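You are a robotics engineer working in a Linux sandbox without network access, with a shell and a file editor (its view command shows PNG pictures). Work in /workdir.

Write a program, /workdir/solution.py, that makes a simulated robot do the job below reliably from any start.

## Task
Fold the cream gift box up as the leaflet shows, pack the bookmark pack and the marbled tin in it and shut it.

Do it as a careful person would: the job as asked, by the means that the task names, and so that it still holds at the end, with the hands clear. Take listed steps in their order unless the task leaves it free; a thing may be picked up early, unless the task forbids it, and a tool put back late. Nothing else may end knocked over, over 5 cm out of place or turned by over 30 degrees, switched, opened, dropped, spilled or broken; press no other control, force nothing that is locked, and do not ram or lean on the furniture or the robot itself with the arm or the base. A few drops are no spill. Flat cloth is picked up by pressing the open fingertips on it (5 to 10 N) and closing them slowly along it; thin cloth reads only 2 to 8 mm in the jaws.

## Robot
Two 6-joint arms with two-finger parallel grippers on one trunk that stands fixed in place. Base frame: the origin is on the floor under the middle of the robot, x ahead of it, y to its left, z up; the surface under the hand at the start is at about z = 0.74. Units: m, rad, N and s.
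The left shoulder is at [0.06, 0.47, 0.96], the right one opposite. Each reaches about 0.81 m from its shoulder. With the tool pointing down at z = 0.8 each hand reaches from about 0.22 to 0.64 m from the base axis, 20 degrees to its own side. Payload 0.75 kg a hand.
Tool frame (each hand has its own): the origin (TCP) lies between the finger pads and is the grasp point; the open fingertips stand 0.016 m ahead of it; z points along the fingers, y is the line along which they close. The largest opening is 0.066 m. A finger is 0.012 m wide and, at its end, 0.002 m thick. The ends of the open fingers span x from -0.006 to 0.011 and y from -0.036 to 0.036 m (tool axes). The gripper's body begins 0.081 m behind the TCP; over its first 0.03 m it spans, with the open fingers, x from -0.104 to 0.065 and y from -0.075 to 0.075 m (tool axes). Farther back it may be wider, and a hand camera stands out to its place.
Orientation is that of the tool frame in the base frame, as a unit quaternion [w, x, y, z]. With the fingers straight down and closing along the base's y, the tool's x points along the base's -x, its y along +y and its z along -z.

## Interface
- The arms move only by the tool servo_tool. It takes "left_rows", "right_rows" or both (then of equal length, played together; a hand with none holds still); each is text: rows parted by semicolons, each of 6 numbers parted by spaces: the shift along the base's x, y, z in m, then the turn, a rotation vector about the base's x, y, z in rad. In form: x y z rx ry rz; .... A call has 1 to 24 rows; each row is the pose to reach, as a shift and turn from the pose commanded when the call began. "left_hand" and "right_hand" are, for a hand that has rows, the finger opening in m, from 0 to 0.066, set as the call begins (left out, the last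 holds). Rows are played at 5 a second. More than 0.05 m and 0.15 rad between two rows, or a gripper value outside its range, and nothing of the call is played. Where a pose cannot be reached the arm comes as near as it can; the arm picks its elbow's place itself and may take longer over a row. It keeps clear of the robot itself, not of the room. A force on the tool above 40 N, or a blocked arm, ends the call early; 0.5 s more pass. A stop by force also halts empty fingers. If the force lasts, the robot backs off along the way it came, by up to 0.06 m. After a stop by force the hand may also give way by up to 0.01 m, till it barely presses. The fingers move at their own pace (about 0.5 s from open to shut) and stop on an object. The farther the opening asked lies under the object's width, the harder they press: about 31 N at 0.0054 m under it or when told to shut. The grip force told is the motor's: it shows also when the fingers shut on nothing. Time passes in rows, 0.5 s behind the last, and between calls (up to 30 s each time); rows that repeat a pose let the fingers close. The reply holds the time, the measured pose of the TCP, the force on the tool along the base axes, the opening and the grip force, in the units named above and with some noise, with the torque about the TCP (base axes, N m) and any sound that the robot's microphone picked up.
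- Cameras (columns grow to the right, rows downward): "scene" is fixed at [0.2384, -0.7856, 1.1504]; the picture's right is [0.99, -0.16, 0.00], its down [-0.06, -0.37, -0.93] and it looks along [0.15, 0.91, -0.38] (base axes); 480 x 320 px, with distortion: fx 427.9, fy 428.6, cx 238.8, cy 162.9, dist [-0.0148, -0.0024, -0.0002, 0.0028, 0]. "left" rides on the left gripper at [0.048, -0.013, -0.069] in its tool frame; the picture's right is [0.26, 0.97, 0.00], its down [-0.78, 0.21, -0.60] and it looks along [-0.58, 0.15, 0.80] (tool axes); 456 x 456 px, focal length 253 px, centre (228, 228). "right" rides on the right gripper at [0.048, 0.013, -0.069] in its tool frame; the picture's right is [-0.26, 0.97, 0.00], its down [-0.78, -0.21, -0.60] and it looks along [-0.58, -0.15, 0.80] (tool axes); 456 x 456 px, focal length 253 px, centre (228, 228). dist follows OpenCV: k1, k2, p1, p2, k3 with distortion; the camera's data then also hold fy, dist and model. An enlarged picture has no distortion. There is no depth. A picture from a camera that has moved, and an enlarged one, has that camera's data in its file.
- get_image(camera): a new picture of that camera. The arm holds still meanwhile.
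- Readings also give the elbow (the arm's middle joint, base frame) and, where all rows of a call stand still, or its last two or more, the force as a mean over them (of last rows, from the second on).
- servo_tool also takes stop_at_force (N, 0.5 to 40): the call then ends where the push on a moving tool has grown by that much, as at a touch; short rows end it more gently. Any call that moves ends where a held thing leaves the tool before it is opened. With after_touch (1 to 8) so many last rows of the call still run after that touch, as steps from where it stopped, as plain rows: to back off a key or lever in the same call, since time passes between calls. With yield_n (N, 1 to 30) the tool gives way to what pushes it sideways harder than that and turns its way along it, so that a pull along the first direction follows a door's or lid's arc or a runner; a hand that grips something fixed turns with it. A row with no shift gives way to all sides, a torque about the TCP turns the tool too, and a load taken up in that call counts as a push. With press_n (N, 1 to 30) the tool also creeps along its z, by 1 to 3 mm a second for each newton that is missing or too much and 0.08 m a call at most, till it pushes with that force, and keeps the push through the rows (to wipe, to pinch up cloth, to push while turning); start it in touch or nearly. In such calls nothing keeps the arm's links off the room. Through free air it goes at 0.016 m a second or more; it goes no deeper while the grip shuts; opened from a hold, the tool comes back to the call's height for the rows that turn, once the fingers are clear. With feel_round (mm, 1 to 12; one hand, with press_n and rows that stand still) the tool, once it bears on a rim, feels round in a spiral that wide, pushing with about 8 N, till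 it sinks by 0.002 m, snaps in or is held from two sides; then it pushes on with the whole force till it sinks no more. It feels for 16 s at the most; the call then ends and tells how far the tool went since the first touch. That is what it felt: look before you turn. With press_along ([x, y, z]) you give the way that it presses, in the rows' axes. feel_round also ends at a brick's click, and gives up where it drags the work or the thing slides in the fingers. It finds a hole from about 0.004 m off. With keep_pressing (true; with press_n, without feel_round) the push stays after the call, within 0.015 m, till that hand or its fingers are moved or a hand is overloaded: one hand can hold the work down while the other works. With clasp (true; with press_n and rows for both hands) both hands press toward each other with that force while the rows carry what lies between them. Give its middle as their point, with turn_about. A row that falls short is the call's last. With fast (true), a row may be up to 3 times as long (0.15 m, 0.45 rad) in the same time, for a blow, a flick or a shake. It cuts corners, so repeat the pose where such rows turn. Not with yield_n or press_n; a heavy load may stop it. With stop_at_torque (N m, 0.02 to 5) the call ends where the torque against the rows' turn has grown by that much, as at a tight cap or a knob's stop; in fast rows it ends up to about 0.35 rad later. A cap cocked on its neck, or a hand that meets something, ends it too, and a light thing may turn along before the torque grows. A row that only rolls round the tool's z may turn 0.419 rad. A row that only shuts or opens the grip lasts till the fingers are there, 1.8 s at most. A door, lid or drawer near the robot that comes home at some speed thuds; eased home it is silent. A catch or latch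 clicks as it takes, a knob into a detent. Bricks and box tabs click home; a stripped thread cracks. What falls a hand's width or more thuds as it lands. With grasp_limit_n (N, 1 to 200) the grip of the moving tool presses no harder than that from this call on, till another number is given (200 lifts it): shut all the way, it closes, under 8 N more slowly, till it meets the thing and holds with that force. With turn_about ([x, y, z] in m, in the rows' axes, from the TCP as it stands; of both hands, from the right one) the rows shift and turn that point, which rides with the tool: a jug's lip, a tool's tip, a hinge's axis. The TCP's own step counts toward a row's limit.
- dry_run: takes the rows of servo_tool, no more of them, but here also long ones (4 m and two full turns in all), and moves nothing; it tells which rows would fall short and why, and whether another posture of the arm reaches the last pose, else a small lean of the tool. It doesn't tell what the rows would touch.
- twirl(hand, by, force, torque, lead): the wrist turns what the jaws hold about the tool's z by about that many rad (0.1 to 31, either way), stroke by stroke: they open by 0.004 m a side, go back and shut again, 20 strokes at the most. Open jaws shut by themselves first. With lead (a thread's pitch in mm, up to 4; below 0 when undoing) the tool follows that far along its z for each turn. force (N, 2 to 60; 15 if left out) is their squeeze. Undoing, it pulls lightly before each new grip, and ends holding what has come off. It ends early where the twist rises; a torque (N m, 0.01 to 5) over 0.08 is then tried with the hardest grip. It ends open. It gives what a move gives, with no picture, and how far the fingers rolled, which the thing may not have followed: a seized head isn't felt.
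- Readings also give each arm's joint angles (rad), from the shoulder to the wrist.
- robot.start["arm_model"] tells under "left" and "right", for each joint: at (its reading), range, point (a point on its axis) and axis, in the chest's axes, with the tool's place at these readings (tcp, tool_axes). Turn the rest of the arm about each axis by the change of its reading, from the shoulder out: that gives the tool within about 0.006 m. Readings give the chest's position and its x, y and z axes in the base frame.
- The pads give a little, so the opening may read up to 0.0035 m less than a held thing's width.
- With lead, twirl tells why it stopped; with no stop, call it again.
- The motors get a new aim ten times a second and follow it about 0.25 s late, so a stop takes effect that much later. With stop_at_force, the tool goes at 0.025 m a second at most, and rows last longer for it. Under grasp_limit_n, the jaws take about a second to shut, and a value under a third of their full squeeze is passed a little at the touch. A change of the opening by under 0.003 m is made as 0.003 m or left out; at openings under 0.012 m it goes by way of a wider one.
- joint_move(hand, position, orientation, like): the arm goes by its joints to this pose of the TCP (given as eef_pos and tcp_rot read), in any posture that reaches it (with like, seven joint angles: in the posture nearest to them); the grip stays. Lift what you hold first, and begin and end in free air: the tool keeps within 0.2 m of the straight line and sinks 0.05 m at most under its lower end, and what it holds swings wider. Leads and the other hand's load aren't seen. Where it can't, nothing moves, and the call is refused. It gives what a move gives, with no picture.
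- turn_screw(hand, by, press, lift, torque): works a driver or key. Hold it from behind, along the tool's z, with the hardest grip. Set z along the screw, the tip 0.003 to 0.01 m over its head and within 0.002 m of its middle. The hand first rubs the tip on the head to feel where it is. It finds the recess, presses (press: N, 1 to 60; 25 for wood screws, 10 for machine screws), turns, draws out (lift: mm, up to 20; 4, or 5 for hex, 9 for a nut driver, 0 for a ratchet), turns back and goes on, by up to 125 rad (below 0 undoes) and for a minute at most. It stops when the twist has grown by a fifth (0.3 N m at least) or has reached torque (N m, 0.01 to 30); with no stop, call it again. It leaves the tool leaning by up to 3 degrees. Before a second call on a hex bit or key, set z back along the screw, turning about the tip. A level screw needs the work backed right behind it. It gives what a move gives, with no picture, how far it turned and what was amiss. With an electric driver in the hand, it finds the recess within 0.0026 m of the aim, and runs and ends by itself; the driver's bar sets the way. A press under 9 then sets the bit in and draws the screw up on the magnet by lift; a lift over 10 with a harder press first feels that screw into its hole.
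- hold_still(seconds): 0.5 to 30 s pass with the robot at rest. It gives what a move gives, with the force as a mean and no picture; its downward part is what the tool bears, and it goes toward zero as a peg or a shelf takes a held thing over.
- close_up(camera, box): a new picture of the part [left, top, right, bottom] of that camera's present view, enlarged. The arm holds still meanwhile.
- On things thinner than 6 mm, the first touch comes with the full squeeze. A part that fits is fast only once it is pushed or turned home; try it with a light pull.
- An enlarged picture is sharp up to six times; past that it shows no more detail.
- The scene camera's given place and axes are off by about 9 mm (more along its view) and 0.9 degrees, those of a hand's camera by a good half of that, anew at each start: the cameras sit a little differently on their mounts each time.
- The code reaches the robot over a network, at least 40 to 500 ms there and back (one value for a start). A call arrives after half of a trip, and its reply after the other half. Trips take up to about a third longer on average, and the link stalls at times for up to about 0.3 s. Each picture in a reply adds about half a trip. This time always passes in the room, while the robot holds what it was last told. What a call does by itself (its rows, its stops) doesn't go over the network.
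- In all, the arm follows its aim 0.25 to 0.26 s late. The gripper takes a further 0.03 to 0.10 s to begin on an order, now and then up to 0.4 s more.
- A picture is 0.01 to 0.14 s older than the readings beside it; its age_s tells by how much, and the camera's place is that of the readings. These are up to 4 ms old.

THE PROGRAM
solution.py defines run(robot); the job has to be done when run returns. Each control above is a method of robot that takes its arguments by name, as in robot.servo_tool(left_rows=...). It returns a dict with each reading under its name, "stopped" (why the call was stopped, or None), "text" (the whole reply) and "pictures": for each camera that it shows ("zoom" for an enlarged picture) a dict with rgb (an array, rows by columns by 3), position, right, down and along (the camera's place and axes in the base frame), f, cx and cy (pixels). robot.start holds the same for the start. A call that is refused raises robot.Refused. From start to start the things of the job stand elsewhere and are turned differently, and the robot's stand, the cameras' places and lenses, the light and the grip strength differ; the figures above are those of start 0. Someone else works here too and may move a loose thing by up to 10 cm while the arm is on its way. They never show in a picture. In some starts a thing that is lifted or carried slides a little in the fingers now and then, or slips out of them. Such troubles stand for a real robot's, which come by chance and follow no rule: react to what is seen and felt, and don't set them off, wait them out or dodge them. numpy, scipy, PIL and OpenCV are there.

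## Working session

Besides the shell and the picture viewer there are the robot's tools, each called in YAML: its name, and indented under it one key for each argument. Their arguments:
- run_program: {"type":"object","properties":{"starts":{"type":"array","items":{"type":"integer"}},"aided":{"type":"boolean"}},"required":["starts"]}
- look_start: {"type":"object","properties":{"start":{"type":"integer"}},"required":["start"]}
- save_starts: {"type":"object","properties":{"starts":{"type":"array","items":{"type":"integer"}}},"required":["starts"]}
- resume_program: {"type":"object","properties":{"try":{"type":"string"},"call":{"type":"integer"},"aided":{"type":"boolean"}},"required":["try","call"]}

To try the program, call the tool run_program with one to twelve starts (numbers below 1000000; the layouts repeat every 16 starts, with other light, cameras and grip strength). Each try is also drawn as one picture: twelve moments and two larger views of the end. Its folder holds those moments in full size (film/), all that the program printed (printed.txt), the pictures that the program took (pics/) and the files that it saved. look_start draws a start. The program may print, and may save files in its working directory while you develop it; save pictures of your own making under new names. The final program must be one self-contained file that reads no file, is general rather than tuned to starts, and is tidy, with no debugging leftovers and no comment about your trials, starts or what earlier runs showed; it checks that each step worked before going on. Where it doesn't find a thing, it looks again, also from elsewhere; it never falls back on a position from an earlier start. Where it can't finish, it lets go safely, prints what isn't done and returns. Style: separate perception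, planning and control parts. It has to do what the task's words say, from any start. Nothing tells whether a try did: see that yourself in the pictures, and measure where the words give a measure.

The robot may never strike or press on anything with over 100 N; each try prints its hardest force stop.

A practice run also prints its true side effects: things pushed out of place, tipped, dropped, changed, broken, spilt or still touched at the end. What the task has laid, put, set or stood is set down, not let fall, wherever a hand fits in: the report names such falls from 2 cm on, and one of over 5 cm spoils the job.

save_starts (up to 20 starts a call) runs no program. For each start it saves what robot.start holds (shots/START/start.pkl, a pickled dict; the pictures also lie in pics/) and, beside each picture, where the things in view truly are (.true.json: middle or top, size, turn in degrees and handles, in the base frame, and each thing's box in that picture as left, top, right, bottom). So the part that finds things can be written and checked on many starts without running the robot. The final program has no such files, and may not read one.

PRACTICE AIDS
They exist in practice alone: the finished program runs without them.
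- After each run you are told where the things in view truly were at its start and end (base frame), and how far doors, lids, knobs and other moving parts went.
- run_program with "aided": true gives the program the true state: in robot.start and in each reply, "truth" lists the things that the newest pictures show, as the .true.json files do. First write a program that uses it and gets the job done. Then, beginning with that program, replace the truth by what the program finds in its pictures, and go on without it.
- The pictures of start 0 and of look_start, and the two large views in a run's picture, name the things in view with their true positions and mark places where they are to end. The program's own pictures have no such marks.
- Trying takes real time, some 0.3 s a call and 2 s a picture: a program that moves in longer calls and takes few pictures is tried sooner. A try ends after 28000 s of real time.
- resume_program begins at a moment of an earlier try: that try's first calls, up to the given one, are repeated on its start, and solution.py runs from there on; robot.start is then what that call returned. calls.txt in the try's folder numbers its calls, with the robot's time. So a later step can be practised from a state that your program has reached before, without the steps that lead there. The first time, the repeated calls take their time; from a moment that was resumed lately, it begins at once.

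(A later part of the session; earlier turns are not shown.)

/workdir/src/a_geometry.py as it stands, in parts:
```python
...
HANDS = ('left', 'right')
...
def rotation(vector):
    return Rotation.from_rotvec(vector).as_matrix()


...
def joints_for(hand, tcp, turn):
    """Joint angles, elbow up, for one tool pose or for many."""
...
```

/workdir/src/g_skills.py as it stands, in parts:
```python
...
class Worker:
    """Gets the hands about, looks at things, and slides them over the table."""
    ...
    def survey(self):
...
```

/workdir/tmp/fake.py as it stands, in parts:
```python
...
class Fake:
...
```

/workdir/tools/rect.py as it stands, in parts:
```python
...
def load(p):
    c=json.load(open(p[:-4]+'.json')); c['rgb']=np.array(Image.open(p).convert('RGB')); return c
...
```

```bash
cd /workdir && cat dev/ctl1.py; for f in e14 e15 e16 e25 e27; do echo "### $f"; cat dev/$f.py; done; cat tmp/lib.py; cat tmp/fake.py
```

```text
import numpy as np, pickle, cv2
from scipy.spatial.transform import Rotation as Rot
np.set_printoptions(precision=4, suppress=True, linewidth=200)
def rv(v): return Rot.from_rotvec(np.asarray(v,float)).as_matrix()
def logR(R): return Rot.from_matrix(R).as_rotvec()
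def qmat(q): return Rot.from_quat([q[1],q[2],q[3],q[0]]).as_matrix()
def Rz(a): c,s=np.cos(a),np.sin(a); return np.array([[c,-s,0],[s,c,0],[0,0,1.]])
def Ry(a): c,s=np.cos(a),np.sin(a); return np.array([[c,0,s],[0,1.,0],[-s,0,c]])
def Rx(a): c,s=np.cos(a),np.sin(a); return np.array([[1.,0,0],[0,c,-s],[0,s,c]])
D=np.pi/180
DOWN=np.diag([-1.,1,-1])
SH={'left':np.array([0.06,0.47,0.96]),'right':np.array([0.06,-0.47,0.96])}
def tool(az,tilt,roll=0): return Rz(az)@Ry(-tilt)@DOWN@Rz(roll)
SIDE={'left':1,'right':-1}
L1=np.hypot(0.3,0.05955); A1=np.arctan2(0.05955,0.3); L2=0.3; L3=0.1998
def fk(h,q,full=False):
    "q: yaw (ccw), shoulder, elbow, forearm roll, wrist pitch, tool roll (all right-handed)"
    R1=Rz(q[0]); R2=R1@Ry(q[1]); R3=R2@Ry(q[2]); R4=R3@Rz(q[3]); R5=R4@Ry(q[4]); R6=R5@Rz(q[5])
    s=SH[h]; e=s+R2@[0.05955,0,0.3]; w=e+R3[:,2]*L2; p=w+R5[:,2]*L3
    if full: return p,R6,np.array([R1[:,2],R2[:,1],R3[:,1],R4[:,2],R5[:,1],R6[:,2]]),np.array([s,s,e,w,w,w])
    return p,R6
def ik(h,p,R,ref=None):
    w=p-L3*R[:,2]-SH[h]; q0=np.arctan2(w[1],w[0]); r=np.hypot(w[0],w[1]); d=np.linalg.norm(w)
    c=np.clip((d*d-L1*L1-L2*L2)/(2*L1*L2),-1,1); b=np.arccos(c)
    q1=np.arctan2(r,w[2])-np.arctan2(L2*np.sin(b),L1+L2*c)-A1; q2=b+A1
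    M=(Rz(q0)@Ry(q1+q2)).T@R
    q4=np.arccos(np.clip(M[2,2],-1,1)); q3=np.arctan2(M[1,2],M[0,2]); q5=np.arctan2(M[2,1],-M[2,0])
    return np.array([q0,q1,q2,q3,q4,q5])
def jac(h,q):
    p,R,ax,pt=fk(h,q,True)
    return np.vstack([np.cross(ax,p-pt).T,ax.T])
def qread(h,r):
    q=np.array(r[h+'_joint angles'])[[0,1,3,4,5,6]]
    return q*[-SIDE[h],1,1,-SIDE[h],1,-SIDE[h]]
def grav(h,q):
    p,R,ax,pt=fk(h,q,True)
    M=[(0.8,(pt[1]+pt[2])/2,1),(0.7,(pt[2]+pt[3])/2,2),(0.75,p-R@[0.01,0,0.115],5)]
    return np.array([sum(m*9.81*np.cross(c-pt[j],[0,0,-1])@ax[j] for m,c,k in M if j<=k) for j in range(6)])
TIP=np.array([0.0025,0,0.016])
def tip(p,R,y=0,x=0,F=(0,0,0)):
    "TCP pose that puts the fingertip point (offset y along the closing axis) at p; F is the force on that point"
    r=R@(TIP+[x,y,0]); return np.asarray(p,float)-r,R,np.r_[F,np.cross(r,F)]
KP=np.array([70,290,250,35,130,8.])
def full(g): return tuple(g) if len(g)==3 else (g[0],g[1],np.zeros(6))
class Arm:
    def __init__(s,h,start):
        s.h=h; s.dq=np.zeros(6); s.dz=0.
        s.cmd=(np.array(start[h+'_eef_pos'])+[0,0,0.008],DOWN.copy())
        s.th=np.r_[np.zeros(6),0,-1.5,-3,-10,-20,-2,2.5,15,8,6,6,4]*1e-3
        s.P=np.diag((np.r_[1.5,1.5,3,1,1,1,0.01,1.5,3,10,15,3,1,4,3,3,3,3]*1e-3)**2)
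        s.read(start); s.sg=np.zeros(6); s.qd=s.q.copy(); s.goal=s.pose()
    def read(s,r):
        s.q=ik(s.h,np.array(r[s.h+'_eef_pos']),qmat(r[s.h+'_tcp_rot'])); s.F=np.array(r[s.h+'_ft_force']); s.w=r[s.h+'_width']
    def pose(s):
        p,R=fk(s.h,s.q+s.dq); return p+[0,0,s.dz],R
    def tip(s,y=0):
        p,R=s.pose(); return p+R@(TIP+[0,y,0])
    def X(s,q,sg):
        J=jac(s.h,q); Ji=J.T@np.linalg.inv(J@J.T+1e-6*np.eye(6))
        return np.c_[Ji[:,:3],Ji[:,3:]@fk(s.h,q)[1],np.diag(grav(s.h,q)),np.diag(sg)]
    def command(s,p,R,wr=np.zeros(6)):
        qd=ik(s.h,p-[0,0,s.dz],R)-s.dq; d=qd-s.qd
        s.run=np.where(d*s.run>=0,s.run+d,d)
        sg=np.where(abs(s.run)>0.0015,np.sign(s.run),s.sg); s.qd=qd
        if wr[2]>3 and getattr(s,'firm',False): sg[1:3]=s.sg[1:3]
        s.sg=sg
        return fk(s.h,qd+s.X(qd,s.sg)@s.th-jac(s.h,qd).T@wr/KP)
    def anchor(s):
        s.cmd=fk(s.h,s.q+s.X(s.q,np.zeros(6))@s.th); s.goal=s.pose(); s.qd=s.q; s.P[:6,:6]+=np.diag([.002]*3+[.005]*3)**2
    def learn(s,q0):
        qc=ik(s.h,*s.cmd); X=s.X(s.q,s.sg); e=qc-s.q
        for j in range(6):
            if abs(s.run[j])>0.012 and (s.q[j]-q0[j])*s.sg[j]>0.008:
                x=X[j]; k=s.P@x/(x@s.P@x+(np.array([1.5,2,3,4,4,4])[j]*1e-3)**2); s.th=s.th+k*(e[j]-x@s.th); s.P=s.P-np.outer(k,x@s.P)
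class Bot:
    def __init__(s,robot):
        s.r=robot; s.last=robot.start; s.log=[]; s.a={h:Arm(h,robot.start) for h in SH}; s.n=0; s.T={}
        for a in s.a.values(): a.run=np.zeros(6)
        s.note(robot.start)
    def note(s,r):
        for t in r.get('truth',[]): s.T[t['name'].replace('cream gift box','').strip() or 'box']=t
    def call(s,name,**k):
        r=getattr(s.r,name)(**k); s.n+=1
        if 'left_eef_pos' in r:
            s.last=r
            for a in s.a.values(): a.read(r)
        s.note(r); s.fresh=[t['name'].replace('cream gift box','').strip() or 'box' for t in r.get('truth',[])]
        s.log.append((name,k,dict(r),{h:a.pose() for h,a in s.a.items()}))
        return r
    def save(s): pickle.dump((dict(s.r.start),s.log),open('log.pkl','wb'))
    def move(s,step=0.035,astep=0.12,hands={},hold=0,free=False,fix=0,**k):
        goals={h:k.pop(h) for h in SH if h in k}
        goals={h:[full(x) for x in (g if isinstance(g,list) else [g])] for h,g in goals.items()}
        n=max(len(g) for g in goals.values())
        path={h:[] for h in goals}; cur={h:full(s.a[h].goal) for h in goals}; q0={h:s.a[h].q for h in goals}
        def between(a,b,m):
            w=logR(b[1]@a[1].T); return [(a[0]+(b[0]-a[0])*j/m,rv(w*j/m)@a[1])+tuple(x+(y-x)*j/m for x,y in zip(a[2:],b[2:])) for j in range(1,m+1)]
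        def count(a,b,st,ast): return max(int(np.ceil(np.linalg.norm(b[0]-a[0])/st)),int(np.ceil(np.linalg.norm(logR(b[1]@a[1].T))/ast)),1)
        last={h:s.a[h].cmd for h in goals}
        for i in range(n):
            nx={h:g[min(i,len(g)-1)] for h,g in goals.items()}
            m=max(count(cur[h],nx[h],step,astep) for h in goals)
            seg={h:between(cur[h],nx[h],m) for h in goals}
            for j in range(m):
                c={h:s.a[h].command(*seg[h][j]) for h in goals}
                mm=max(count(last[h],c[h],*((.148,.44) if k.get('fast') else (0.049,0.148))) for h in goals)
                for h in goals: path[h]+=between(last[h],c[h],mm)
                last=c
            cur=nx
        for h in goals: path[h]+= [path[h][-1]]*hold; s.a[h].goal=cur[h]
        N=len(next(iter(path.values())))
        for a in range(0,N,24):
            kw=dict(k)
            for h in goals:
                p0,R0=s.a[h].cmd
                kw[h+'_rows']=';'.join(' '.join('%.5f'%v for v in np.r_[p-p0,logR(R@R0.T)]) for p,R in path[h][a:a+24])
                if h in hands: kw[h+'_hand']=hands[h]
                s.a[h].cmd=path[h][a:a+24][-1]
            r=s.call('servo_tool',**kw)
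            short=[l for l in r['text'].split('\n') if 'out of reach' in l]
            if r['stopped'] or short:
                print('STOP',r['stopped'],short)
                for h in SH:
                    if r['stopped'] or any(l.startswith(h) for l in short): s.a[h].anchor()
                return r
        if free:
            for h in goals: s.a[h].learn(q0[h])
        for _ in range(fix):
            for h in goals:
                A=s.a[h]; A.run=np.zeros(6); A.qd=A.q.copy()
            s.move(**{h:cur[h] for h in goals})
        return r
    def err(s,h):
        p,R=s.a[h].pose(); g=s.a[h].goal; return np.round((p+R@TIP-g[0]-g[1]@TIP)*1000,1),np.round(logR(R@g[1].T)/D,1)
    def angles(s):
        T=s.T
        return ' '.join('%s=%g%s'%(''.join(w[0] for w in n.split()) if n!='lid flap' else 'flap',t['now'],'' if n in s.fresh else '?') for n,t in sorted(T.items()) if 'now' in t and abs(t['now'])>0.5)+(' box %s %s tilt %s'%(T['box']['centre'],T['box']['yaw'],T['box']['tilt']) if 'box' in T else '')
from PIL import Image
def box_frame(b):
    T=b.T; c=np.array(T['box']['centre']); c[2]=0.74
    loc={'left side':(-91.5,0),'right side':(91.5,0),'front wall':(0,-66.6),'back wall':(0,66.6),'box':(0,0)}
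    if abs(T['back wall']['now'])<3: loc['lid']=(0,113.6)
    if abs(T['back wall']['now'])<3 and abs(T['lid']['now'])<3: loc.update({'lid flap':(0,236.5),'left lid wing':(-87,175.3),'right lid wing':(87,175.3)})
    if abs(T['front wall']['now'])<3: loc.update({'wall top':(0,-113.7)})
    ns=[n for n in loc if n in b.fresh]
    A=np.array([loc[n] for n in ns])/1000; B=np.array([T[n].get('pivot',T[n]['centre'])[:2] for n in ns])
    a=A-A.mean(0);bb=B-B.mean(0); y=np.arctan2((a[:,0]*bb[:,1]-a[:,1]*bb[:,0]).sum(),(a*bb).sum()) if len(ns)>2 else T['box']['yaw']*D
    Y=Rz(y); c[:2]=B.mean(0)-Y[:2,:2]@A.mean(0)
    return c,Y
def shot(b,cam,P,size,name,cal=None):
    "upright enlarged view of world point P, size = half width in m"
    if cam=='scene':
        c=b.r.start['pictures']['scene'] if 'scene' in b.r.start.get('pictures',{}) else b.scene
        t=np.array(c['position']); Rc=np.stack([c['right'],c['down'],c['along']],1); f,cx,cy=c['f'],c['cx'],c['cy']; asp=1.5; Wd,H=480,320
    else:
        p,R=b.a[cam].pose(); sg=SIDE[cam]; t=p+R@[0.048,-0.013*sg,-0.069]
        Rc=R@np.array([[.26*sg,.97,0],[-.78,.21*sg,-.6],[-.58,.15*sg,.8]]).T; f,cx,cy=252.7,228,228; asp=1; Wd=H=456
    d=(P-t)@Rc; u,v=cx+f*d[0]/d[2],cy+f*d[1]/d[2]; w=min(size/d[2]*f,H/2-1)
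    u=np.clip(u,w*asp,Wd-w*asp); v=np.clip(v,w,H-w)
    r=b.call('close_up',camera=cam,box=[float(u-w*asp),float(v-w),float(u+w*asp),float(v+w)]); c=r['pictures']['zoom']
    t=np.array(c['position']); z=(P-t); dist=np.linalg.norm(z); z/=dist; x=np.cross(z,[0,0,1]); x/=np.linalg.norm(x); y=np.cross(z,x)
    X,Yy=np.meshgrid(np.linspace(-1,1,400)*size/dist,np.linspace(-1,1,400)*size/dist); Dv=z+X[...,None]*x+Yy[...,None]*y
    den=Dv@c['along']; im=cv2.remap((255*(c['rgb']/255.)**0.7).astype(np.uint8),(c['cx']+c['f']*(Dv@c['right'])/den).astype('f4'),(c['cy']+c['f']*(Dv@c['down'])/den).astype('f4'),cv2.INTER_LINEAR)
    cv2.putText(im,name,(3,395),0,0.45,(255,255,0),1); b.shots=getattr(b,'shots',[])+[im]
    n=len(b.shots); cols=min(n,4); M=np.zeros((400*((n+cols-1)//cols),400*cols,3),np.uint8)
    for i,m in enumerate(b.shots): M[400*(i//cols):400*(i//cols)+400,400*(i%cols):400*(i%cols)+400]=m
    Image.fromarray(M).save('shots.png')
import copy
_call=Bot.call
def call2(s,name,**k):
    r=_call(s,name,**k); s.states=getattr(s,'states',{}); s.states[s.n]=copy.deepcopy(({h:a.__dict__ for h,a in s.a.items()},s.T,s.fresh)); return r
Bot.call=call2
def save2(s): pickle.dump((dict(s.r.start),s.log),open('log.pkl','wb')); pickle.dump(getattr(s,'states',{}),open('states.pkl','wb')); print('calls',s.n)
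Bot.save=save2
def restore(robot,run,n):
    b=Bot(robot); st=pickle.load(open('/workdir/runs/%s/states.pkl'%run,'rb'))
    d,b.T,b.fresh=st[n]; b.n=n; b.states={k:v for k,v in st.items() if k<=n}
    for h in d: b.a[h].__dict__.update(d[h]); b.a[h].read(robot.start)
    b.scene=pickle.load(open('/workdir/shots/%d/start.pkl'%int(run.split('start')[1].split('_')[0]),'rb'))['pictures']['scene']
    return b
### e14
def run(robot):
    b=restore(robot,'036_start12',61); b.call('get_image',camera='scene')
    try:
        frame(b); lift(b,'left',.03)
        drag(b,'left',(0,140),(0.40,0.16),0,lean_tool(b,'left',(1,0),(0,15))); frame(b)
        for st in range(3):
            th=b.T['wall top']['now']+b.T['inner wall']['now']; a=min(61-47.3*np.cos(th*D),24)
            claw2(b,'left',(0,-117),(0,-1),47.3,th,a,42 if th>4 else 32,None,N=13,F=15,name='inner')
            if b.T['wall top']['now']+b.T['inner wall']['now']>22: break
        lift(b,'left',.03)
        drag(b,'left',(0,140),(0.39,0.01),0,lean_tool(b,'left',(1,0),(0,15))); frame(b)
        go(b,left=tip(W(b,0,160,110),lean_tool(b,'left',(1,0),(0,15))))
        hold2(b,'right',(0,-90),-35,-1)
        ear2(b,'left',-1,1,-1,peak=155,name='lbe')
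        ear2(b,'left',1,1,-1,(0,15),peak=155,name='rbe')
        lift(b,'right'); frame(b)
        go(b,right=tip(W(b,0,-200,130),lean_tool(b,'right',(-1,0),(0,-10))),left=tip(W(b,0,180,100),lean_tool(b,'left',(1,0),(0,20))))
        hold2(b,'left',(0,100),35,1)
        ear2(b,'right',-1,-1,1,name='lfe',peak=135)
        ear2(b,'right',1,-1,1,(-8,-20),name='rfe',peak=135)
        lift(b,'left',.05); go(b,right=tip(W(b,0,-200,100),lean_tool(b,'right',(0,1),(0,-30))))
        drag(b,'left',(0,140),(0.39,0.06),0,lean_tool(b,'left',(1,0),(0,15))); frame(b)
        hold2(b,'left',(0,5),38,1,12); say(b,'hold','left')
        strip2(b,'right','left',pics=True)
    finally: b.save()
### e15
def run(robot):
    b=restore(robot,'038_start12',146); b.call('get_image',camera='scene'); h='right'; x=0; g='left'
    try:
        frame(b); ew=b.Y@np.array([0,1.,0]); k=b.Y@np.array([1.,0,0])
        snd=lambda: [print('   ',l) for l in b.last['text'].split('\n') if not l.startswith(('left','right','chest','time','stops'))][:3]
        R=lambda t: rv(k*t*D)@down(ew)
        I=lambda p,t,w,F=(0,0): tip(W(b,x,*p),R(t),w/2000,F=b.Y@np.array([0,-F[0],F[1]]))
        fl=np.array([-np.sin(20*D),np.cos(20*D)]); nf=np.array([fl[1],-fl[0]]); off=np.zeros(3)
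        push=lambda a: chain(a,14+a/15,10,44)-fl*12-nf*3 if a<44 else chain(a,14+a/15,10,32,3.4)
        e=lead(b,h,[I(push(a),40,44,(1.5,0)) for a in np.linspace(28,68,6)],off,hands={h:.044},step=.016); say(b,'up68 %s'%e,h)
        e=lead(b,h,[I(push(a),40,44,(1.5,0)) for a in (78,88)],off,step=.012); say(b,'up88 %s'%e,h)
        e=lead(b,h,[I(chain(88,a,14,32,3.4),40-a/5,44,(1.5,1)) for a in (30,42)],off,step=.012); say(b,'over1 %s'%e,h)
        e=lead(b,h,[I(chain(86,56,17,32,3),27,44,(1,3)),I(chain(84,70,20,33,2.5),22,44,(0,4))],off,step=.012); say(b,'over2 %s'%e,h)
        q,Rl=b.a[g].goal[:2]
        b.move(**{g:[(q+Z*.006,Rl),(q+Z*.06+ew*.03,Rl),(q+Z*.08+ew*.09,Rl)]}); say(b,' free',h)
        e=lead(b,h,[I(chain(85,82,22,33,2),12,44,(0,4))],off,step=.008,astep=.1); say(b,'e10 %s'%e,h)
        e=lead(b,h,[I(chain(86,90,30,33),0,39,(0,4))],off,hands={h:.039},step=.008,astep=.1); say(b,'e30 %s'%e,h)
        e=lead(b,h,[I(chain(89,92,58,33),-3,27,(0,3))],off,hands={h:.027},step=.008,astep=.1); say(b,'e60 %s'%e,h)
        b.move(right=I((-58.5,17)+off[1:]*1e3,-3,9.5,(0,3)),hands={h:0.0},hold=5,step=.005); say(b,'pinch',h); snd()
        for t in (5,-5):
            b.move(right=I((-58.5,17)+off[1:]*1e3,t,9.5,(0,5)),hold=1,astep=.06); say(b,'roll',h); snd()
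        b.move(right=I((-58.5,17),0,9.5),hands={h:0.024},hold=3); say(b,'open',h); snd()
    finally: b.save()
### e16
def run(robot):
    b=restore(robot,'042_start12',159); b.call('get_image',camera='scene'); h='right'
    try:
        lift(b,h,.07); frame(b)
        R=lean_tool(b,h,(-1,0),(0,-10))
        go(b,right=tip(W(b,0,-62,65),R),hands={h:0.06})
        b.move(right=[tip(W(b,0,-62,55),R),tip(W(b,0,-62,51),R,F=Z*10)],hold=3,step=.005); say(b,'seat',h); snd(b)
        b.move(right=[tip(W(b,0,-62,50),R,F=Z*20)],hold=3,step=.005); say(b,'seat',h); snd(b)
        b.call('hold_still',seconds=5); say(b,'held',h); snd(b)
        lift(b,h); say(b,'up',h); park(b,h)
        drag(b,'left',(0,160),(0.41,0.02),0,lean_tool(b,'left',(1,0),(0,15)))
        for nm,H,e in (('left lid wing',(-87,185),(-1,0)),('right lid wing',(87,185),(1,0)),('lid flap',(0,236.5),(0,1))):
            for st in range(4):
                th=b.T[nm]['now']; last=th>(15 if 'wing' in nm else 15); a=min(60-39*np.cos(th*D),32 if last else 24); w='wing' in nm and last
                claw2(b,'left',H,e,39,th,a,46 if last else 38,None,N=12,over=22 if w else 0,hold=3 if w else 0,name=nm)
                if last: break
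        park(b,'left')
        pickplace(b,'right','bookmark pack',(-28,-15),(0,1))
        pickplace(b,'right','marbled tin',(53,-5),(0,1))
    finally: b.save()
### e25
def run(robot):
    b=restore(robot,'044_start12',211); b.call('get_image',camera='scene'); h='left'; g='right'
    try:
        claw4(b,h,(0,236.5),(0,1),39,b.T['lid flap']['now'],24,46,N=12,name='flap')
        for nm,H,e in (('left lid wing',(-87,185),(-1,0)),('right lid wing',(87,185),(1,0))):
            claw4(b,h,H,e,39,b.T[nm]['now'],33,46,N=16,over=22,hold=2,name=nm)
        frame(b); Rr=lean_tool(b,g,(-1,0),(0,-35))
        go(b,right=tip(W(b,0,-58,80),Rr),hands={g:.06})
        b.move(right=[tip(W(b,0,-58,58),Rr)],free=True,step=.01); b.move(right=[tip(W(b,0,-58,52),Rr),tip(W(b,0,-58,52),Rr,F=Z*12)],hold=1)
        ear3(b,h,-1,1,-1,b.T['left back ear']['now'],name='lbe',peak=166)
        ear3(b,h,1,1,-1,b.T['right back ear']['now'],(0,15),name='rbe',peak=166)
        frame(b); go(b,left=tip(W(b,-87,200,110),lean_tool(b,h,(1,0),(0,0)))); lift(b,g,.05); hold2(b,g,(0,4),-30,1,12)
        frame(b); bw,l=b.T['back wall']['now'],b.T['lid']['now']
        u=lambda a: np.array([np.cos(a*D),np.sin(a*D)])
        G=lambda bw,l,f=0,z=0: tip(W(b,-87,*(lidpt(bw,l,92,22)+[0,z])),lean_tool(b,h,(1,0),(0,min(0,62-bw-l)*.6)),F=b.Y@np.r_[0,f*u(bw+l-80)])
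        go(b,left=G(bw,l,z=40),hands={h:.03}); b.move(left=G(bw,l),free=True,step=.015)
        b.move(left=G(bw,l),hands={h:0},hold=5,grasp_limit_n=12); say(b,'pinch',h)
        off=np.zeros(3)
        e=lead(b,h,[G(x,l+x/5,1) for x in np.linspace(bw,40,7)[1:]],off); say(b,'p40 %s'%e,h)
        e=lead(b,h,[G(x,l+8,1) for x in np.linspace(40,80,7)[1:]],off,hold=10); say(b,'p80 %s'%e,h)
        e=lead(b,h,[G(80-38*x,l+8-6*x,1-x) for x in np.linspace(0,1,7)[1:]],off); say(b,'back %s'%e,h)
        p,Rl=b.a[h].goal[:2]; b.move(left=[(p,Rl)]*2+[(p+Z*.05,Rl)],hands={h:.02},grasp_limit_n=200); say(b,'rest',h)
        lift(b,g,.07); frame(b); bw,l=b.T['back wall']['now'],b.T['lid']['now']
        R=lambda t: lean_tool(b,h,(0,1),(0,t))
        def A(bw,l,s,t=42,f=0,back=0):
            be=bw+l; K=lidpt(bw,l,124.3,-1.4); a=max(be,110-t)
            p=K-(124.3-s)*u(a)+2*u(a-90)+[back,0]
            return tip(W(b,0,*p),R(t),-.032,F=b.Y@np.r_[0,f*u(be-90)])
        Rr=lean_tool(b,g,(0,1),(0,-50)); p=A(bw,l,85,back=25)
        go(b,right=tip(W(b,0,-56,80),Rr),left=(p[0]+Z*.09,p[1]),hands={g:0,h:.064})
        b.move(right=[tip(W(b,0,-56,55),Rr)],left=p,free=True,step=.015); say(b,'above',g)
        b.move(right=[tip(W(b,0,-56,49),Rr),tip(W(b,0,-56,49),Rr,F=Z*4),tip(W(b,0,-56,49),Rr,F=Z*13)],hold=1); say(b,'top',g)
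        off[:]=0
        e=lead(b,h,[A(bw,l,85,back=5)]+[A(bw+(82-bw)*x,l+(22-l)*x,85+3*x,f=1.2*x) for x in np.linspace(0,1,8)],off); say(b,'p82 %s'%e,h)
        e=lead(b,h,[A(82+8*min(1,3*x),22+28*x,88-36*x,42-7*x,f=1.5+1.5*x) for x in np.linspace(0,1,8)[1:]],off); say(b,'l50 %s'%e,h)
        e=lead(b,h,[A(90,50+12*x,52+4*x,35,f=3) for x in np.linspace(0,1,4)[1:]],off); say(b,'l62 %s'%e,h); say(b,'R',g)
        shot(b,'scene',W(b,0,-10,60),0.13,'62')
    finally: b.save()
### e27
def run(robot):
    b=restore(robot,'053_start12',280); b.call('get_image',camera='scene'); h='left'; g='right'
    try:
        frame(b); u=lambda a: np.array([np.cos(a*D),np.sin(a*D)])
        A=lambda l,s,f=0,fy=0: tip(W(b,0,*lidpt(90,l,s,-3.4)),lean_tool(b,h,(0,1),(0,35)),-.032,F=b.Y@np.r_[0,f*u(l)+[fy,0]])
        Rr=lambda t: lean_tool(b,g,(0,1),(0,-t))
        P=lambda y,z,t: tip(W(b,0,y,z),Rr(t))
        def Fl(l,f,r=27,out=3.4,F=0):
            a=90+l+f; return tip(W(b,0,*(lidpt(90,l,122.9)+r*u(a)+out*u(a-90))),Rr(40),F=b.Y@np.r_[0,F*u(a-90)])
        b.move(right=[P(-55,52,50),P(-55,57,50)],hold=1); say(b,'R up',g)
        b.move(right=[P(-100,62,50),P(-110,120,45),Fl(62,47,out=16)]); say(b,'R over',g); say(b,'L',h)
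        frame(b)
        off=np.zeros(3); l=b.T['lid']['now']
        e=lead(b,g,[Fl(l,f,F=(f-47)/14) for f in (47,57,67,77)],off); say(b,'f77 %s'%e,g); say(b,'L',h)
        o2=np.zeros(3)
        def both(st,tag,**k):
            gr=[Fl(l,f,F=(f-47)/14) for l,f,s in st]; gl=[A(l,s,3.5) for l,f,s in st]
            e=lead(b,g,gr,off,left=[(x[0]+o2,)+x[1:] for x in gl],**k); e2=gl[-1][0]+gl[-1][1]@TIP-b.a[h].tip(); o2[:]+=.8*e2
            say(b,tag+' %s'%e,g); say(b,'L %s'%np.round(b.Y.T@e2*1e3,1),h)
        both([(62,87,55),(64,97,55),(66,102,55)],'f102')
        both([(68,103,55),(70,104,55),(72,104,55)],'l72')
        both([(74,102,55),(76,100,55)],'l76')
        shot(b,'scene',W(b,0,-30,60),0.1,'76')
        b.move(right=[P(-75,62,40),P(-110,80,40)]); say(b,'out',g)
        e=lead(b,h,[A(l,55,5) for l in (80,84,88,91)],o2); say(b,'home %s'%e,h)
        shot(b,'scene',W(b,0,-30,60),0.1,'home')
    finally: b.save()
import sys,pickle,glob,time,json
for _f in sorted(glob.glob('/workdir/src/[a-z]_*.py')): exec(compile(open(_f).read(),_f,'exec'))
sys.path.insert(0,'/workdir/tools'); from mont import mont
np.set_printoptions(precision=2,suppress=True,linewidth=200)
def qmat(q): return Rotation.from_quat([q[1],q[2],q[3],q[0]]).as_matrix()
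def draw(rgb,thing,values,camera,hidden=None,others=(),scale=1):
    im=(255*(rgb/255.)**.75).astype(np.uint8)
    if hidden is not None: im[hidden>0,2]=np.minimum(255,im[hidden>0,2].astype(int)+60)
    im=cv2.resize(im,None,fx=scale,fy=scale,interpolation=cv2.INTER_CUBIC)
    e=Edges(thing,values,camera,1.5,others)
    for u in e.pixels: cv2.circle(im,tuple(np.clip((u+.5)*scale*4-2,-9999,9999).astype(int).tolist()),4,(255,0,0),-1,cv2.LINE_AA,2)
    return im
def truths(s):
    T={}
    for c in ('scene','left','right'):
        d=json.load(open(f'/workdir/shots/{s}/pics/000_{c}.true.json')); d=d if isinstance(d,list) else d['things']
        for t in d: T[t['name']]=t
    return T
import sys; sys.path.insert(0,'/workdir/tmp')
from lib import *
class Fake:
    "kinematic stand-in: arms follow exactly; pictures are the start pictures"
    class Refused(Exception): pass
    def __init__(s,k):
        s.start=pickle.load(open(f'/workdir/shots/{k}/start.pkl','rb')); s.p={h:(np.array(s.start[h+'_eef_pos']),qmat(s.start[h+'_tcp_rot'])) for h in HANDS}; s.t=0; s.n=0; s.w={h:.066 for h in HANDS}
    def servo_tool(s,**k):
        s.n+=1
        for h in HANDS:
            if h+'_rows' in k:
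                R=np.array([[float(x) for x in r.split()] for r in k[h+'_rows'].split(';')]); assert len(R)<=24
                d=np.diff(np.vstack([np.zeros(6),R]),axis=0); assert np.linalg.norm(d[:,:3],axis=1).max()<(.15 if k.get('fast') else .05)
                s.p[h]=(s.p[h][0]+R[-1,:3],rotation(R[-1,3:])@s.p[h][1]); s.w[h]=k.get(h+'_hand',s.w[h])
        s.t+=len(R)*.2+.5
        r={'stopped':None,'text':''}
        for h in HANDS: r.update({h+'_eef_pos':s.p[h][0],h+'_tcp_rot':np.roll(Rotation.from_matrix(s.p[h][1]).as_quat(),1),h+'_width':s.w[h]})
        return r
    def get_image(s,camera): return {'text':'','pictures':{camera:s.start['pictures'][camera]}}
if __name__=='__main__':
  for k in (12,7,10):
    r=Fake(k); w=Worker(r); w.watch.sight_blank=lambda shot: print(shot.hand,w.arms[shot.hand].goal.tip,w.arms[shot.hand].joints) or 1
    t=time.time(); w.survey(); print(r.t,r.n,time.time()-t,w.box.spot)
```

```bash
cd /workdir && ls runs/058_start0; cat runs/058_start0/printed.txt | cut -c1-300; cut -c1-200 runs/058_start0/calls.txt | head -60
```

```text
calls.txt
film
film.png
pics
printed.txt
solution.py
survey.pkl
l True [ 364.6   98.5 -178.3] miss [-4.2  4.9 -9.1]
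l True [ 360.   101.6 -175.3] miss [-1.1 -3.3  5.9]
l True [ 363.7  101.6 -175.4] miss [ 0.8 -4.6  6.8]
STOP time: 21.8
left_eef_pos: [0.2911, 0.1466, 0.9203]
left_tcp_rot: [0.282, 0.908, -0.141, 0.276]
left_ft_force: [4.8, -6.1, -1.6]
left_wrist_torque: [0.05, -0.05, 0.05]
left_width: 0.0659
left_finger_for
l True [ 366.9  101.2 -176.2] miss [-5.6  2.   5.3]
STOP time: 33.2
left_eef_pos: [0.3118, 0.1712, 1.0707]
left_tcp_rot: [0.269, 0.934, 0.05, 0.229]
left_ft_force: [-5.2, 2.6, -4.8]
left_wrist_torque: [0.13, -0.53, -0.1]
left_width: 0.0659
left_finger_force
STOP time: 34.2
left_eef_pos: [0.3163, 0.1742, 1.0704]
left_tcp_rot: [0.253, 0.94, 0.052, 0.223]
left_ft_force: [-5.0, 3.3, -4.8]
left_wrist_torque: [-0.06, -0.33, -0.04]
left_width: 0.0659
left_finger_for
l True [ 363.3  100.9 -176.8] miss [-0.5 -0.5  0.4]
STOP time: 36.9
left_eef_pos: [0.3163, 0.1988, 1.055]
left_tcp_rot: [-0.103, 0.595, 0.794, 0.061]
left_ft_force: [-5.2, 7.5, -3.6]
left_wrist_torque: [-0.23, -0.05, -0.01]
left_width: 0.0659
left_finger_fo
STOP time: 38.6
left_eef_pos: [0.3184, 0.1992, 1.045]
left_tcp_rot: [-0.115, 0.566, 0.813, 0.071]
left_ft_force: [0.5, 0.3, 3.7]
left_wrist_torque: [-0.04, 0.08, 0.0]
left_width: 0.0659
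left_finger_force: 
STOP time: 39.9
left_eef_pos: [0.366, 0.2155, 1.039]
left_tcp_rot: [-0.109, 0.479, 0.868, 0.066]
left_ft_force: [-5.9, 6.5, -4.3]
left_wrist_torque: [-0.05, -0.25, -0.03]
left_width: 0.0659
left_finger_for
STOP time: 42.9
left_eef_pos: [0.4354, 0.2314, 1.0275]
left_tcp_rot: [-0.084, 0.364, 0.926, 0.06]
left_ft_force: [-10.5, 6.3, -4.0]
left_wrist_torque: [-0.15, -0.22, -0.01]
left_width: 0.0659
left_finger_f
STOP time: 44.2
left_eef_pos: [0.4309, 0.2347, 1.0129]
left_tcp_rot: [-0.089, 0.332, 0.937, 0.065]
left_ft_force: [12.2, -8.4, 3.9]
left_wrist_torque: [0.09, 0.25, 0.03]
left_width: 0.0659
left_finger_forc
STOP time: 45.0
left_eef_pos: [0.4296, 0.2358, 1.0145]
left_tcp_rot: [-0.084, 0.329, 0.938, 0.064]
left_ft_force: [12.2, -8.6, 3.6]
left_wrist_torque: [0.1, 0.21, -0.01]
left_width: 0.0659
left_finger_forc
STOP time: 45.9
left_eef_pos: [0.429, 0.236, 1.0134]
left_tcp_rot: [-0.084, 0.329, 0.938, 0.064]
left_ft_force: [12.3, -8.6, 3.9]
left_wrist_torque: [0.12, 0.24, 0.01]
left_width: 0.0659
left_finger_force:
r True [ 368.   104.7 -176.1] miss [-8.3  3.3 -6.1]
r True [ 368.8  105.  -175.9] miss [ 2.6 -1.3  0.5]
STOP time: 58.3
left_eef_pos: [0.4287, 0.2368, 1.0146]
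left_tcp_rot: [-0.081, 0.329, 0.939, 0.064]
left_ft_force: [5.9, -6.4, 1.3]
left_wrist_torque: [0.03, 0.06, -0.02]
left_width: 0.0659
left_finger_forc
STOP time: 59.2
left_eef_pos: [0.4287, 0.2368, 1.0147]
left_tcp_rot: [-0.081, 0.329, 0.939, 0.064]
left_ft_force: [5.9, -5.1, 1.0]
left_wrist_torque: [0.04, 0.1, 0.02]
left_width: 0.0659
left_finger_force:
r True [ 368.8  105.1 -175.9] miss [ 0.1  0.1 -0.2]
STOP time: 60.8
left_eef_pos: [0.4287, 0.2368, 1.0149]
left_tcp_rot: [-0.081, 0.329, 0.939, 0.064]
left_ft_force: [5.0, -4.3, 0.6]
left_wrist_torque: [0.04, 0.1, 0.0]
left_width: 0.0659
left_finger_force: 
STOP time: 61.7
left_eef_pos: [0.4287, 0.2369, 1.0149]
left_tcp_rot: [-0.081, 0.329, 0.939, 0.064]
left_ft_force: [6.0, -3.9, 0.2]
left_wrist_torque: [0.05, 0.1, 0.0]
left_width: 0.0659
left_finger_force: 
STOP time: 62.5
left_eef_pos: [0.4287, 0.2369, 1.015]
left_tcp_rot: [-0.081, 0.329, 0.939, 0.064]
left_ft_force: [5.3, -4.0, 1.1]
left_wrist_torque: [0.02, 0.04, -0.03]
left_width: 0.0659
left_finger_force
r True [ 368.8  105.2 -175.9] miss [ 0.4  0.2 -0.1]
r True [ 368.9  105.1 -175.8] miss [ 0.3 -0.1 -2.9]
left [ 0.7 -1.1  0.6 -0.5 -0.  -1.7] [-3.4  3.   8.8] [-1.8  0.2 -0.1] lag [  1.8  -3.   -4.7  -2.5  -6.5  -1.3   0.   -2.7  -2.8 -13.4 -14.   -1.9   3.2  12.8   3.4   1.7   4.6   3.3]
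right [ 0.3  0.2  0.3 -0.4 -1.  -1. ] [-1.7 -0.1 -1.1] [ 0.2 -0.7 -0. ] lag [  0.4  -1.7   1.3  -5.9  10.8 -11.1   0.   -2.4  -3.5  -7.2 -13.   -2.    1.7  13.8   6.4   5.3   3.2   0. ]
[0.37, 0.105, 0.741] -176.0
1 4.4 s servo_tool
2 5.6 s servo_tool
3 7.3 s servo_tool
4 9.3 s servo_tool
5 9.4 s get_image
6 12.4 s servo_tool
7 14.1 s servo_tool
8 14.2 s get_image
9 16.7 s servo_tool
10 18.2 s servo_tool
11 18.3 s get_image
12 21.8 s servo_tool
13 27.5 s servo_tool
14 30.7 s servo_tool
15 30.9 s get_image
16 33.2 s servo_tool
17 34.2 s servo_tool
18 34.4 s get_image
19 36.9 s servo_tool
20 38.6 s servo_tool
21 38.7 s get_image
22 39.9 s servo_tool
23 42.9 s servo_tool
24 43.0 s get_image
25 44.2 s servo_tool
26 45.0 s servo_tool
27 45.9 s servo_tool
28 48.9 s servo_tool
29 50.7 s servo_tool
30 50.9 s get_image
31 53.6 s servo_tool
32 55.4 s servo_tool
33 55.5 s get_image
34 58.3 s servo_tool
35 59.2 s servo_tool
36 59.3 s get_image
37 60.8 s servo_tool
38 61.7 s servo_tool
39 62.5 s servo_tool
40 62.7 s get_image
41 67.0 s servo_tool
42 69.0 s servo_tool
43 69.1 s get_image
44 72.3 s servo_tool
45 73.6 s servo_tool
46 73.7 s get_image
47 75.3 s servo_tool
48 76.7 s servo_tool
49 76.8 s get_image
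```

```bash
cd /workdir && grep -rh "out of reach" runs/0[0-5]*/printed.txt | cut -c1-420 | sort | uniq | head -12
```

```text
STOP None ["left hand out of reach, approached as far as the arm can: row 1 (row 1: the arm would meet the robot's body; short by 0.008 m and 0.017 rad)"]
STOP None ["left hand out of reach, approached as far as the arm can: row 1 (row 1: the arm would meet the robot's body; short by 0.011 m and 0.017 rad)"]
STOP None ["left hand out of reach, approached as far as the arm can: row 1 (row 1: the arm would meet the robot's body; short by 0.012 m and 0.017 rad)"]
STOP None ["left hand out of reach, approached as far as the arm can: row 1 (row 1: the arm would meet the robot's body; short by 0.015 m and 0.052 rad)"]
STOP None ["left hand out of reach, approached as far as the arm can: row 1 (row 1: the arm would meet the robot's body; short by 0.025 m and 0.035 rad)"]
STOP None ["left hand out of reach, approached as far as the arm can: row 1 (row 1: the arm would meet the robot's body; short by 0.026 m and 0.035 rad)"]
STOP None ["left hand out of reach, approached as far as the arm can: row 1 (row 1: the arm would meet the robot's body; short by 0.03 m and 0.035 rad)"]
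STOP None ["left hand out of reach, approached as far as the arm can: row 1 (row 1: the arm would meet the robot's body; short by 0.03 m and 0.052 rad)"]
STOP None ["left hand out of reach, approached as far as the arm can: row 1 (row 1: the arm would meet the robot's body; short by 0.033 m and 0.105 rad)"]
STOP None ["left hand out of reach, approached as far as the arm can: row 1 (row 1: the arm would meet the robot's body; short by 0.037 m and 0.035 rad)"]
STOP None ["left hand out of reach, approached as far as the arm can: row 1 (row 1: the arm would meet the robot's body; short by 0.041 m and 0.035 rad)"]
STOP None ["left hand out of reach, approached as far as the arm can: row 1 (row 1: the arm would meet the robot's body; short by 0.044 m and 0.07 rad)"]
```

```bash
cd /workdir && cat > tmp/t1.py <<'EOF'
import sys; sys.path.insert(0,'/workdir/tmp')
from fake import *
for k in (0,7,12,15):
    r=Fake(k); w=Worker(r); w.watch.sight_blank=lambda shot: 1
    st=r.servo_tool; log=[]
    def servo(**kw):
        for h in HANDS:
            if h+'_rows' in kw:
                R=np.array([[float(x) for x in q.split()] for q in kw[h+'_rows'].split(';')])
                J=np.array([joints_for(h,1000*(r.p[h][0]+x[:3]),rotation(x[3:])@r.p[h][1]) for x in R])
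                if J[:,4].min()<.35 or abs(J[:,3]).max()>2.5 or abs(np.diff(J,axis=0)).max(initial=0)>.6 or J[:,1].max()>1.2: print(k,r.n+1,h); print(J)
        return st(**kw)
    r.servo_tool=servo
    w.survey()
EOF
python3 tmp/t1.py 2>&1 | head -90; python3 - <<'EOF'
import pickle
s=pickle.load(open('/workdir/shots/0/start.pkl','rb'))
for j in s['arm_model']['left']['joints'] if 'joints' in s['arm_model']['left'] else s['arm_model']['left']: print(j)
EOF
```

```text
0 7 left
[[-1.33  0.08  1.92  0.49  0.77 -2.58]
 [-1.23  0.06  1.99  0.42  0.62 -2.44]
 [-1.12  0.06  2.05  0.27  0.48 -2.31]
 [-1.01  0.08  2.09  0.01  0.37 -2.18]
 [-0.9   0.12  2.11 -0.41  0.32 -2.05]
 [-0.79  0.16  2.11 -0.85  0.35 -1.91]
 [-0.69  0.23  2.08 -1.12  0.44 -1.78]]
0 9 left
[[-0.66  0.18  2.12 -1.14  0.47 -1.84]
 [-0.7   0.13  2.18 -1.19  0.39 -1.54]
 [-0.73  0.09  2.24 -1.24  0.32 -1.24]
 [-0.78  0.04  2.29 -1.3   0.24 -0.94]
 [-0.83  0.    2.33 -1.39  0.15 -0.65]
 [-0.88 -0.04  2.37 -1.62  0.07 -0.31]
 [-0.89 -0.05  2.39 -1.96  0.06 -0.34]
 [-0.9  -0.05  2.4  -2.36  0.06 -0.32]
 [-0.92 -0.06  2.41 -2.75  0.05 -0.29]
 [-0.93 -0.07  2.42 -2.6   0.04 -0.81]
 [-0.95 -0.07  2.42 -2.87  0.08 -0.91]
 [-1.02 -0.1   2.45  2.1   0.11  0.06]
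 [-1.08 -0.13  2.48  1.87  0.21  0.46]
 [-1.16 -0.15  2.5   1.77  0.31  0.79]
 [-1.23 -0.17  2.52  1.7   0.41  1.1 ]
 [-1.31 -0.18  2.53  1.64  0.51  1.4 ]]
0 23 right
[[ 0.67  0.38  1.49  0.47  0.93 -2.6 ]
 [ 0.74  0.29  1.65  0.44  0.75 -2.44]
 [ 0.82  0.22  1.79  0.38  0.58 -2.29]
 [ 0.91  0.16  1.91  0.24  0.42 -2.14]
 [ 1.02  0.13  2.   -0.11  0.29 -1.99]
 [ 1.08  0.12  2.04 -0.41  0.26 -1.93]
 [ 1.13  0.11  2.07 -0.74  0.25 -1.84]
 [ 1.19  0.11  2.1  -1.03  0.29 -1.73]
 [ 1.25  0.11  2.12 -1.26  0.35 -1.68]
 [ 1.38  0.14  2.15 -1.49  0.5  -1.53]]
0 25 right
[[ 1.41  0.11  2.18 -1.52  0.53 -1.57]
 [ 1.35  0.08  2.21 -1.58  0.43 -1.28]
 [ 1.29  0.05  2.24 -1.66  0.33 -1.  ]
 [ 1.22  0.03  2.26 -1.78  0.23 -0.7 ]
 [ 1.15  0.02  2.27 -2.07  0.13 -0.37]
 [ 1.11  0.01  2.28 -2.52  0.09 -0.27]
 [ 1.07  0.01  2.28  3.04  0.06  0.11]
 [ 1.04  0.01  2.28  2.71  0.08  0.12]
 [ 1.01  0.01  2.28  2.34  0.1   0.16]
 [ 0.99  0.01  2.27  2.03  0.12  0.15]
 [ 0.91  0.02  2.26  1.74  0.22  0.42]
 [ 0.84  0.03  2.25  1.62  0.32  0.7 ]
 [ 0.78  0.05  2.23  1.55  0.42  0.98]
 [ 0.71  0.07  2.21  1.48  0.52  1.26]
 [ 0.65  0.1   2.18  1.43  0.62  1.54]]
0 27 right
[[ 0.62  0.13  2.14  1.47  0.58  1.58]
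 [ 0.75  0.09  2.12  1.32  0.42  1.71]
 [ 0.87  0.08  2.08  0.96  0.3   1.85]
 [ 0.92  0.08  2.04  0.66  0.28  1.9 ]
 [ 0.98  0.09  2.    0.35  0.28  1.97]
 [ 1.09  0.12  1.91 -0.12  0.37  2.1 ]
 [ 1.19  0.17  1.79 -0.34  0.52  2.24]
 [ 1.27  0.24  1.66 -0.45  0.69  2.38]
 [ 1.35  0.32  1.49 -0.5   0.87  2.52]]
7 21 right
[[ 0.8   1.08  0.92  1.66  0.54  0.36]
 [ 0.83  0.99  0.97  1.56  0.46  0.08]
 [ 0.85  0.93  1.    1.41  0.4  -0.19]
 [ 0.86  0.91  1.01  1.29  0.38 -0.32]
 [ 0.87  0.89  1.02  1.19  0.35 -0.46]
 [ 0.89  0.86  1.    1.04  0.34 -0.6 ]
 [ 0.9   0.84  1.02  0.9   0.33 -0.74]
 [ 0.91  0.83  0.99  0.74  0.34 -0.87]
 [ 0.93  0.81  0.99  0.59  0.35 -1.02]
 [ 0.94  0.8   0.98  0.45  0.37 -1.16]
 [ 0.96  0.79  0.97  0.32  0.39 -1.31]
 [ 0.97  0.78  0.95  0.22  0.43 -1.46]
 [ 0.98  0.77  0.93  0.12  0.47 -1.61]
 [ 1.01  0.76  0.87 -0.02  0.56 -1.89]
 [ 1.03  0.79  0.8  -0.12  0.67 -2.18]
 [ 1.06  0.81  0.7  -0.19  0.8  -2.47]]
12 9 left
[[-0.52  0.33  1.83 -0.84  0.82 -2.14]
 [-0.56  0.26  1.94 -0.85  0.69 -1.85]
 [-0.6   0.18  2.03 -0.86  0.57 -1.57]
 [-0.65  0.11  2.12 -0.86  0.45 -1.29]
 [-0.71  0.05  2.2  -0.82  0.32 -1.  ]
 [-0.75  0.02  2.24 -0.73  0.26 -0.86]
 [-0.78 -0.01  2.27 -0.65  0.2  -0.72]
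 [-0.81 -0.03  2.29 -0.45  0.17 -0.61]
 [-0.84 -0.04  2.31 -0.22  0.14 -0.51]
 [-0.87 -0.06  2.33  0.05  0.1  -0.47]
at
range
point
axis
slides
tcp
tool_axes
```

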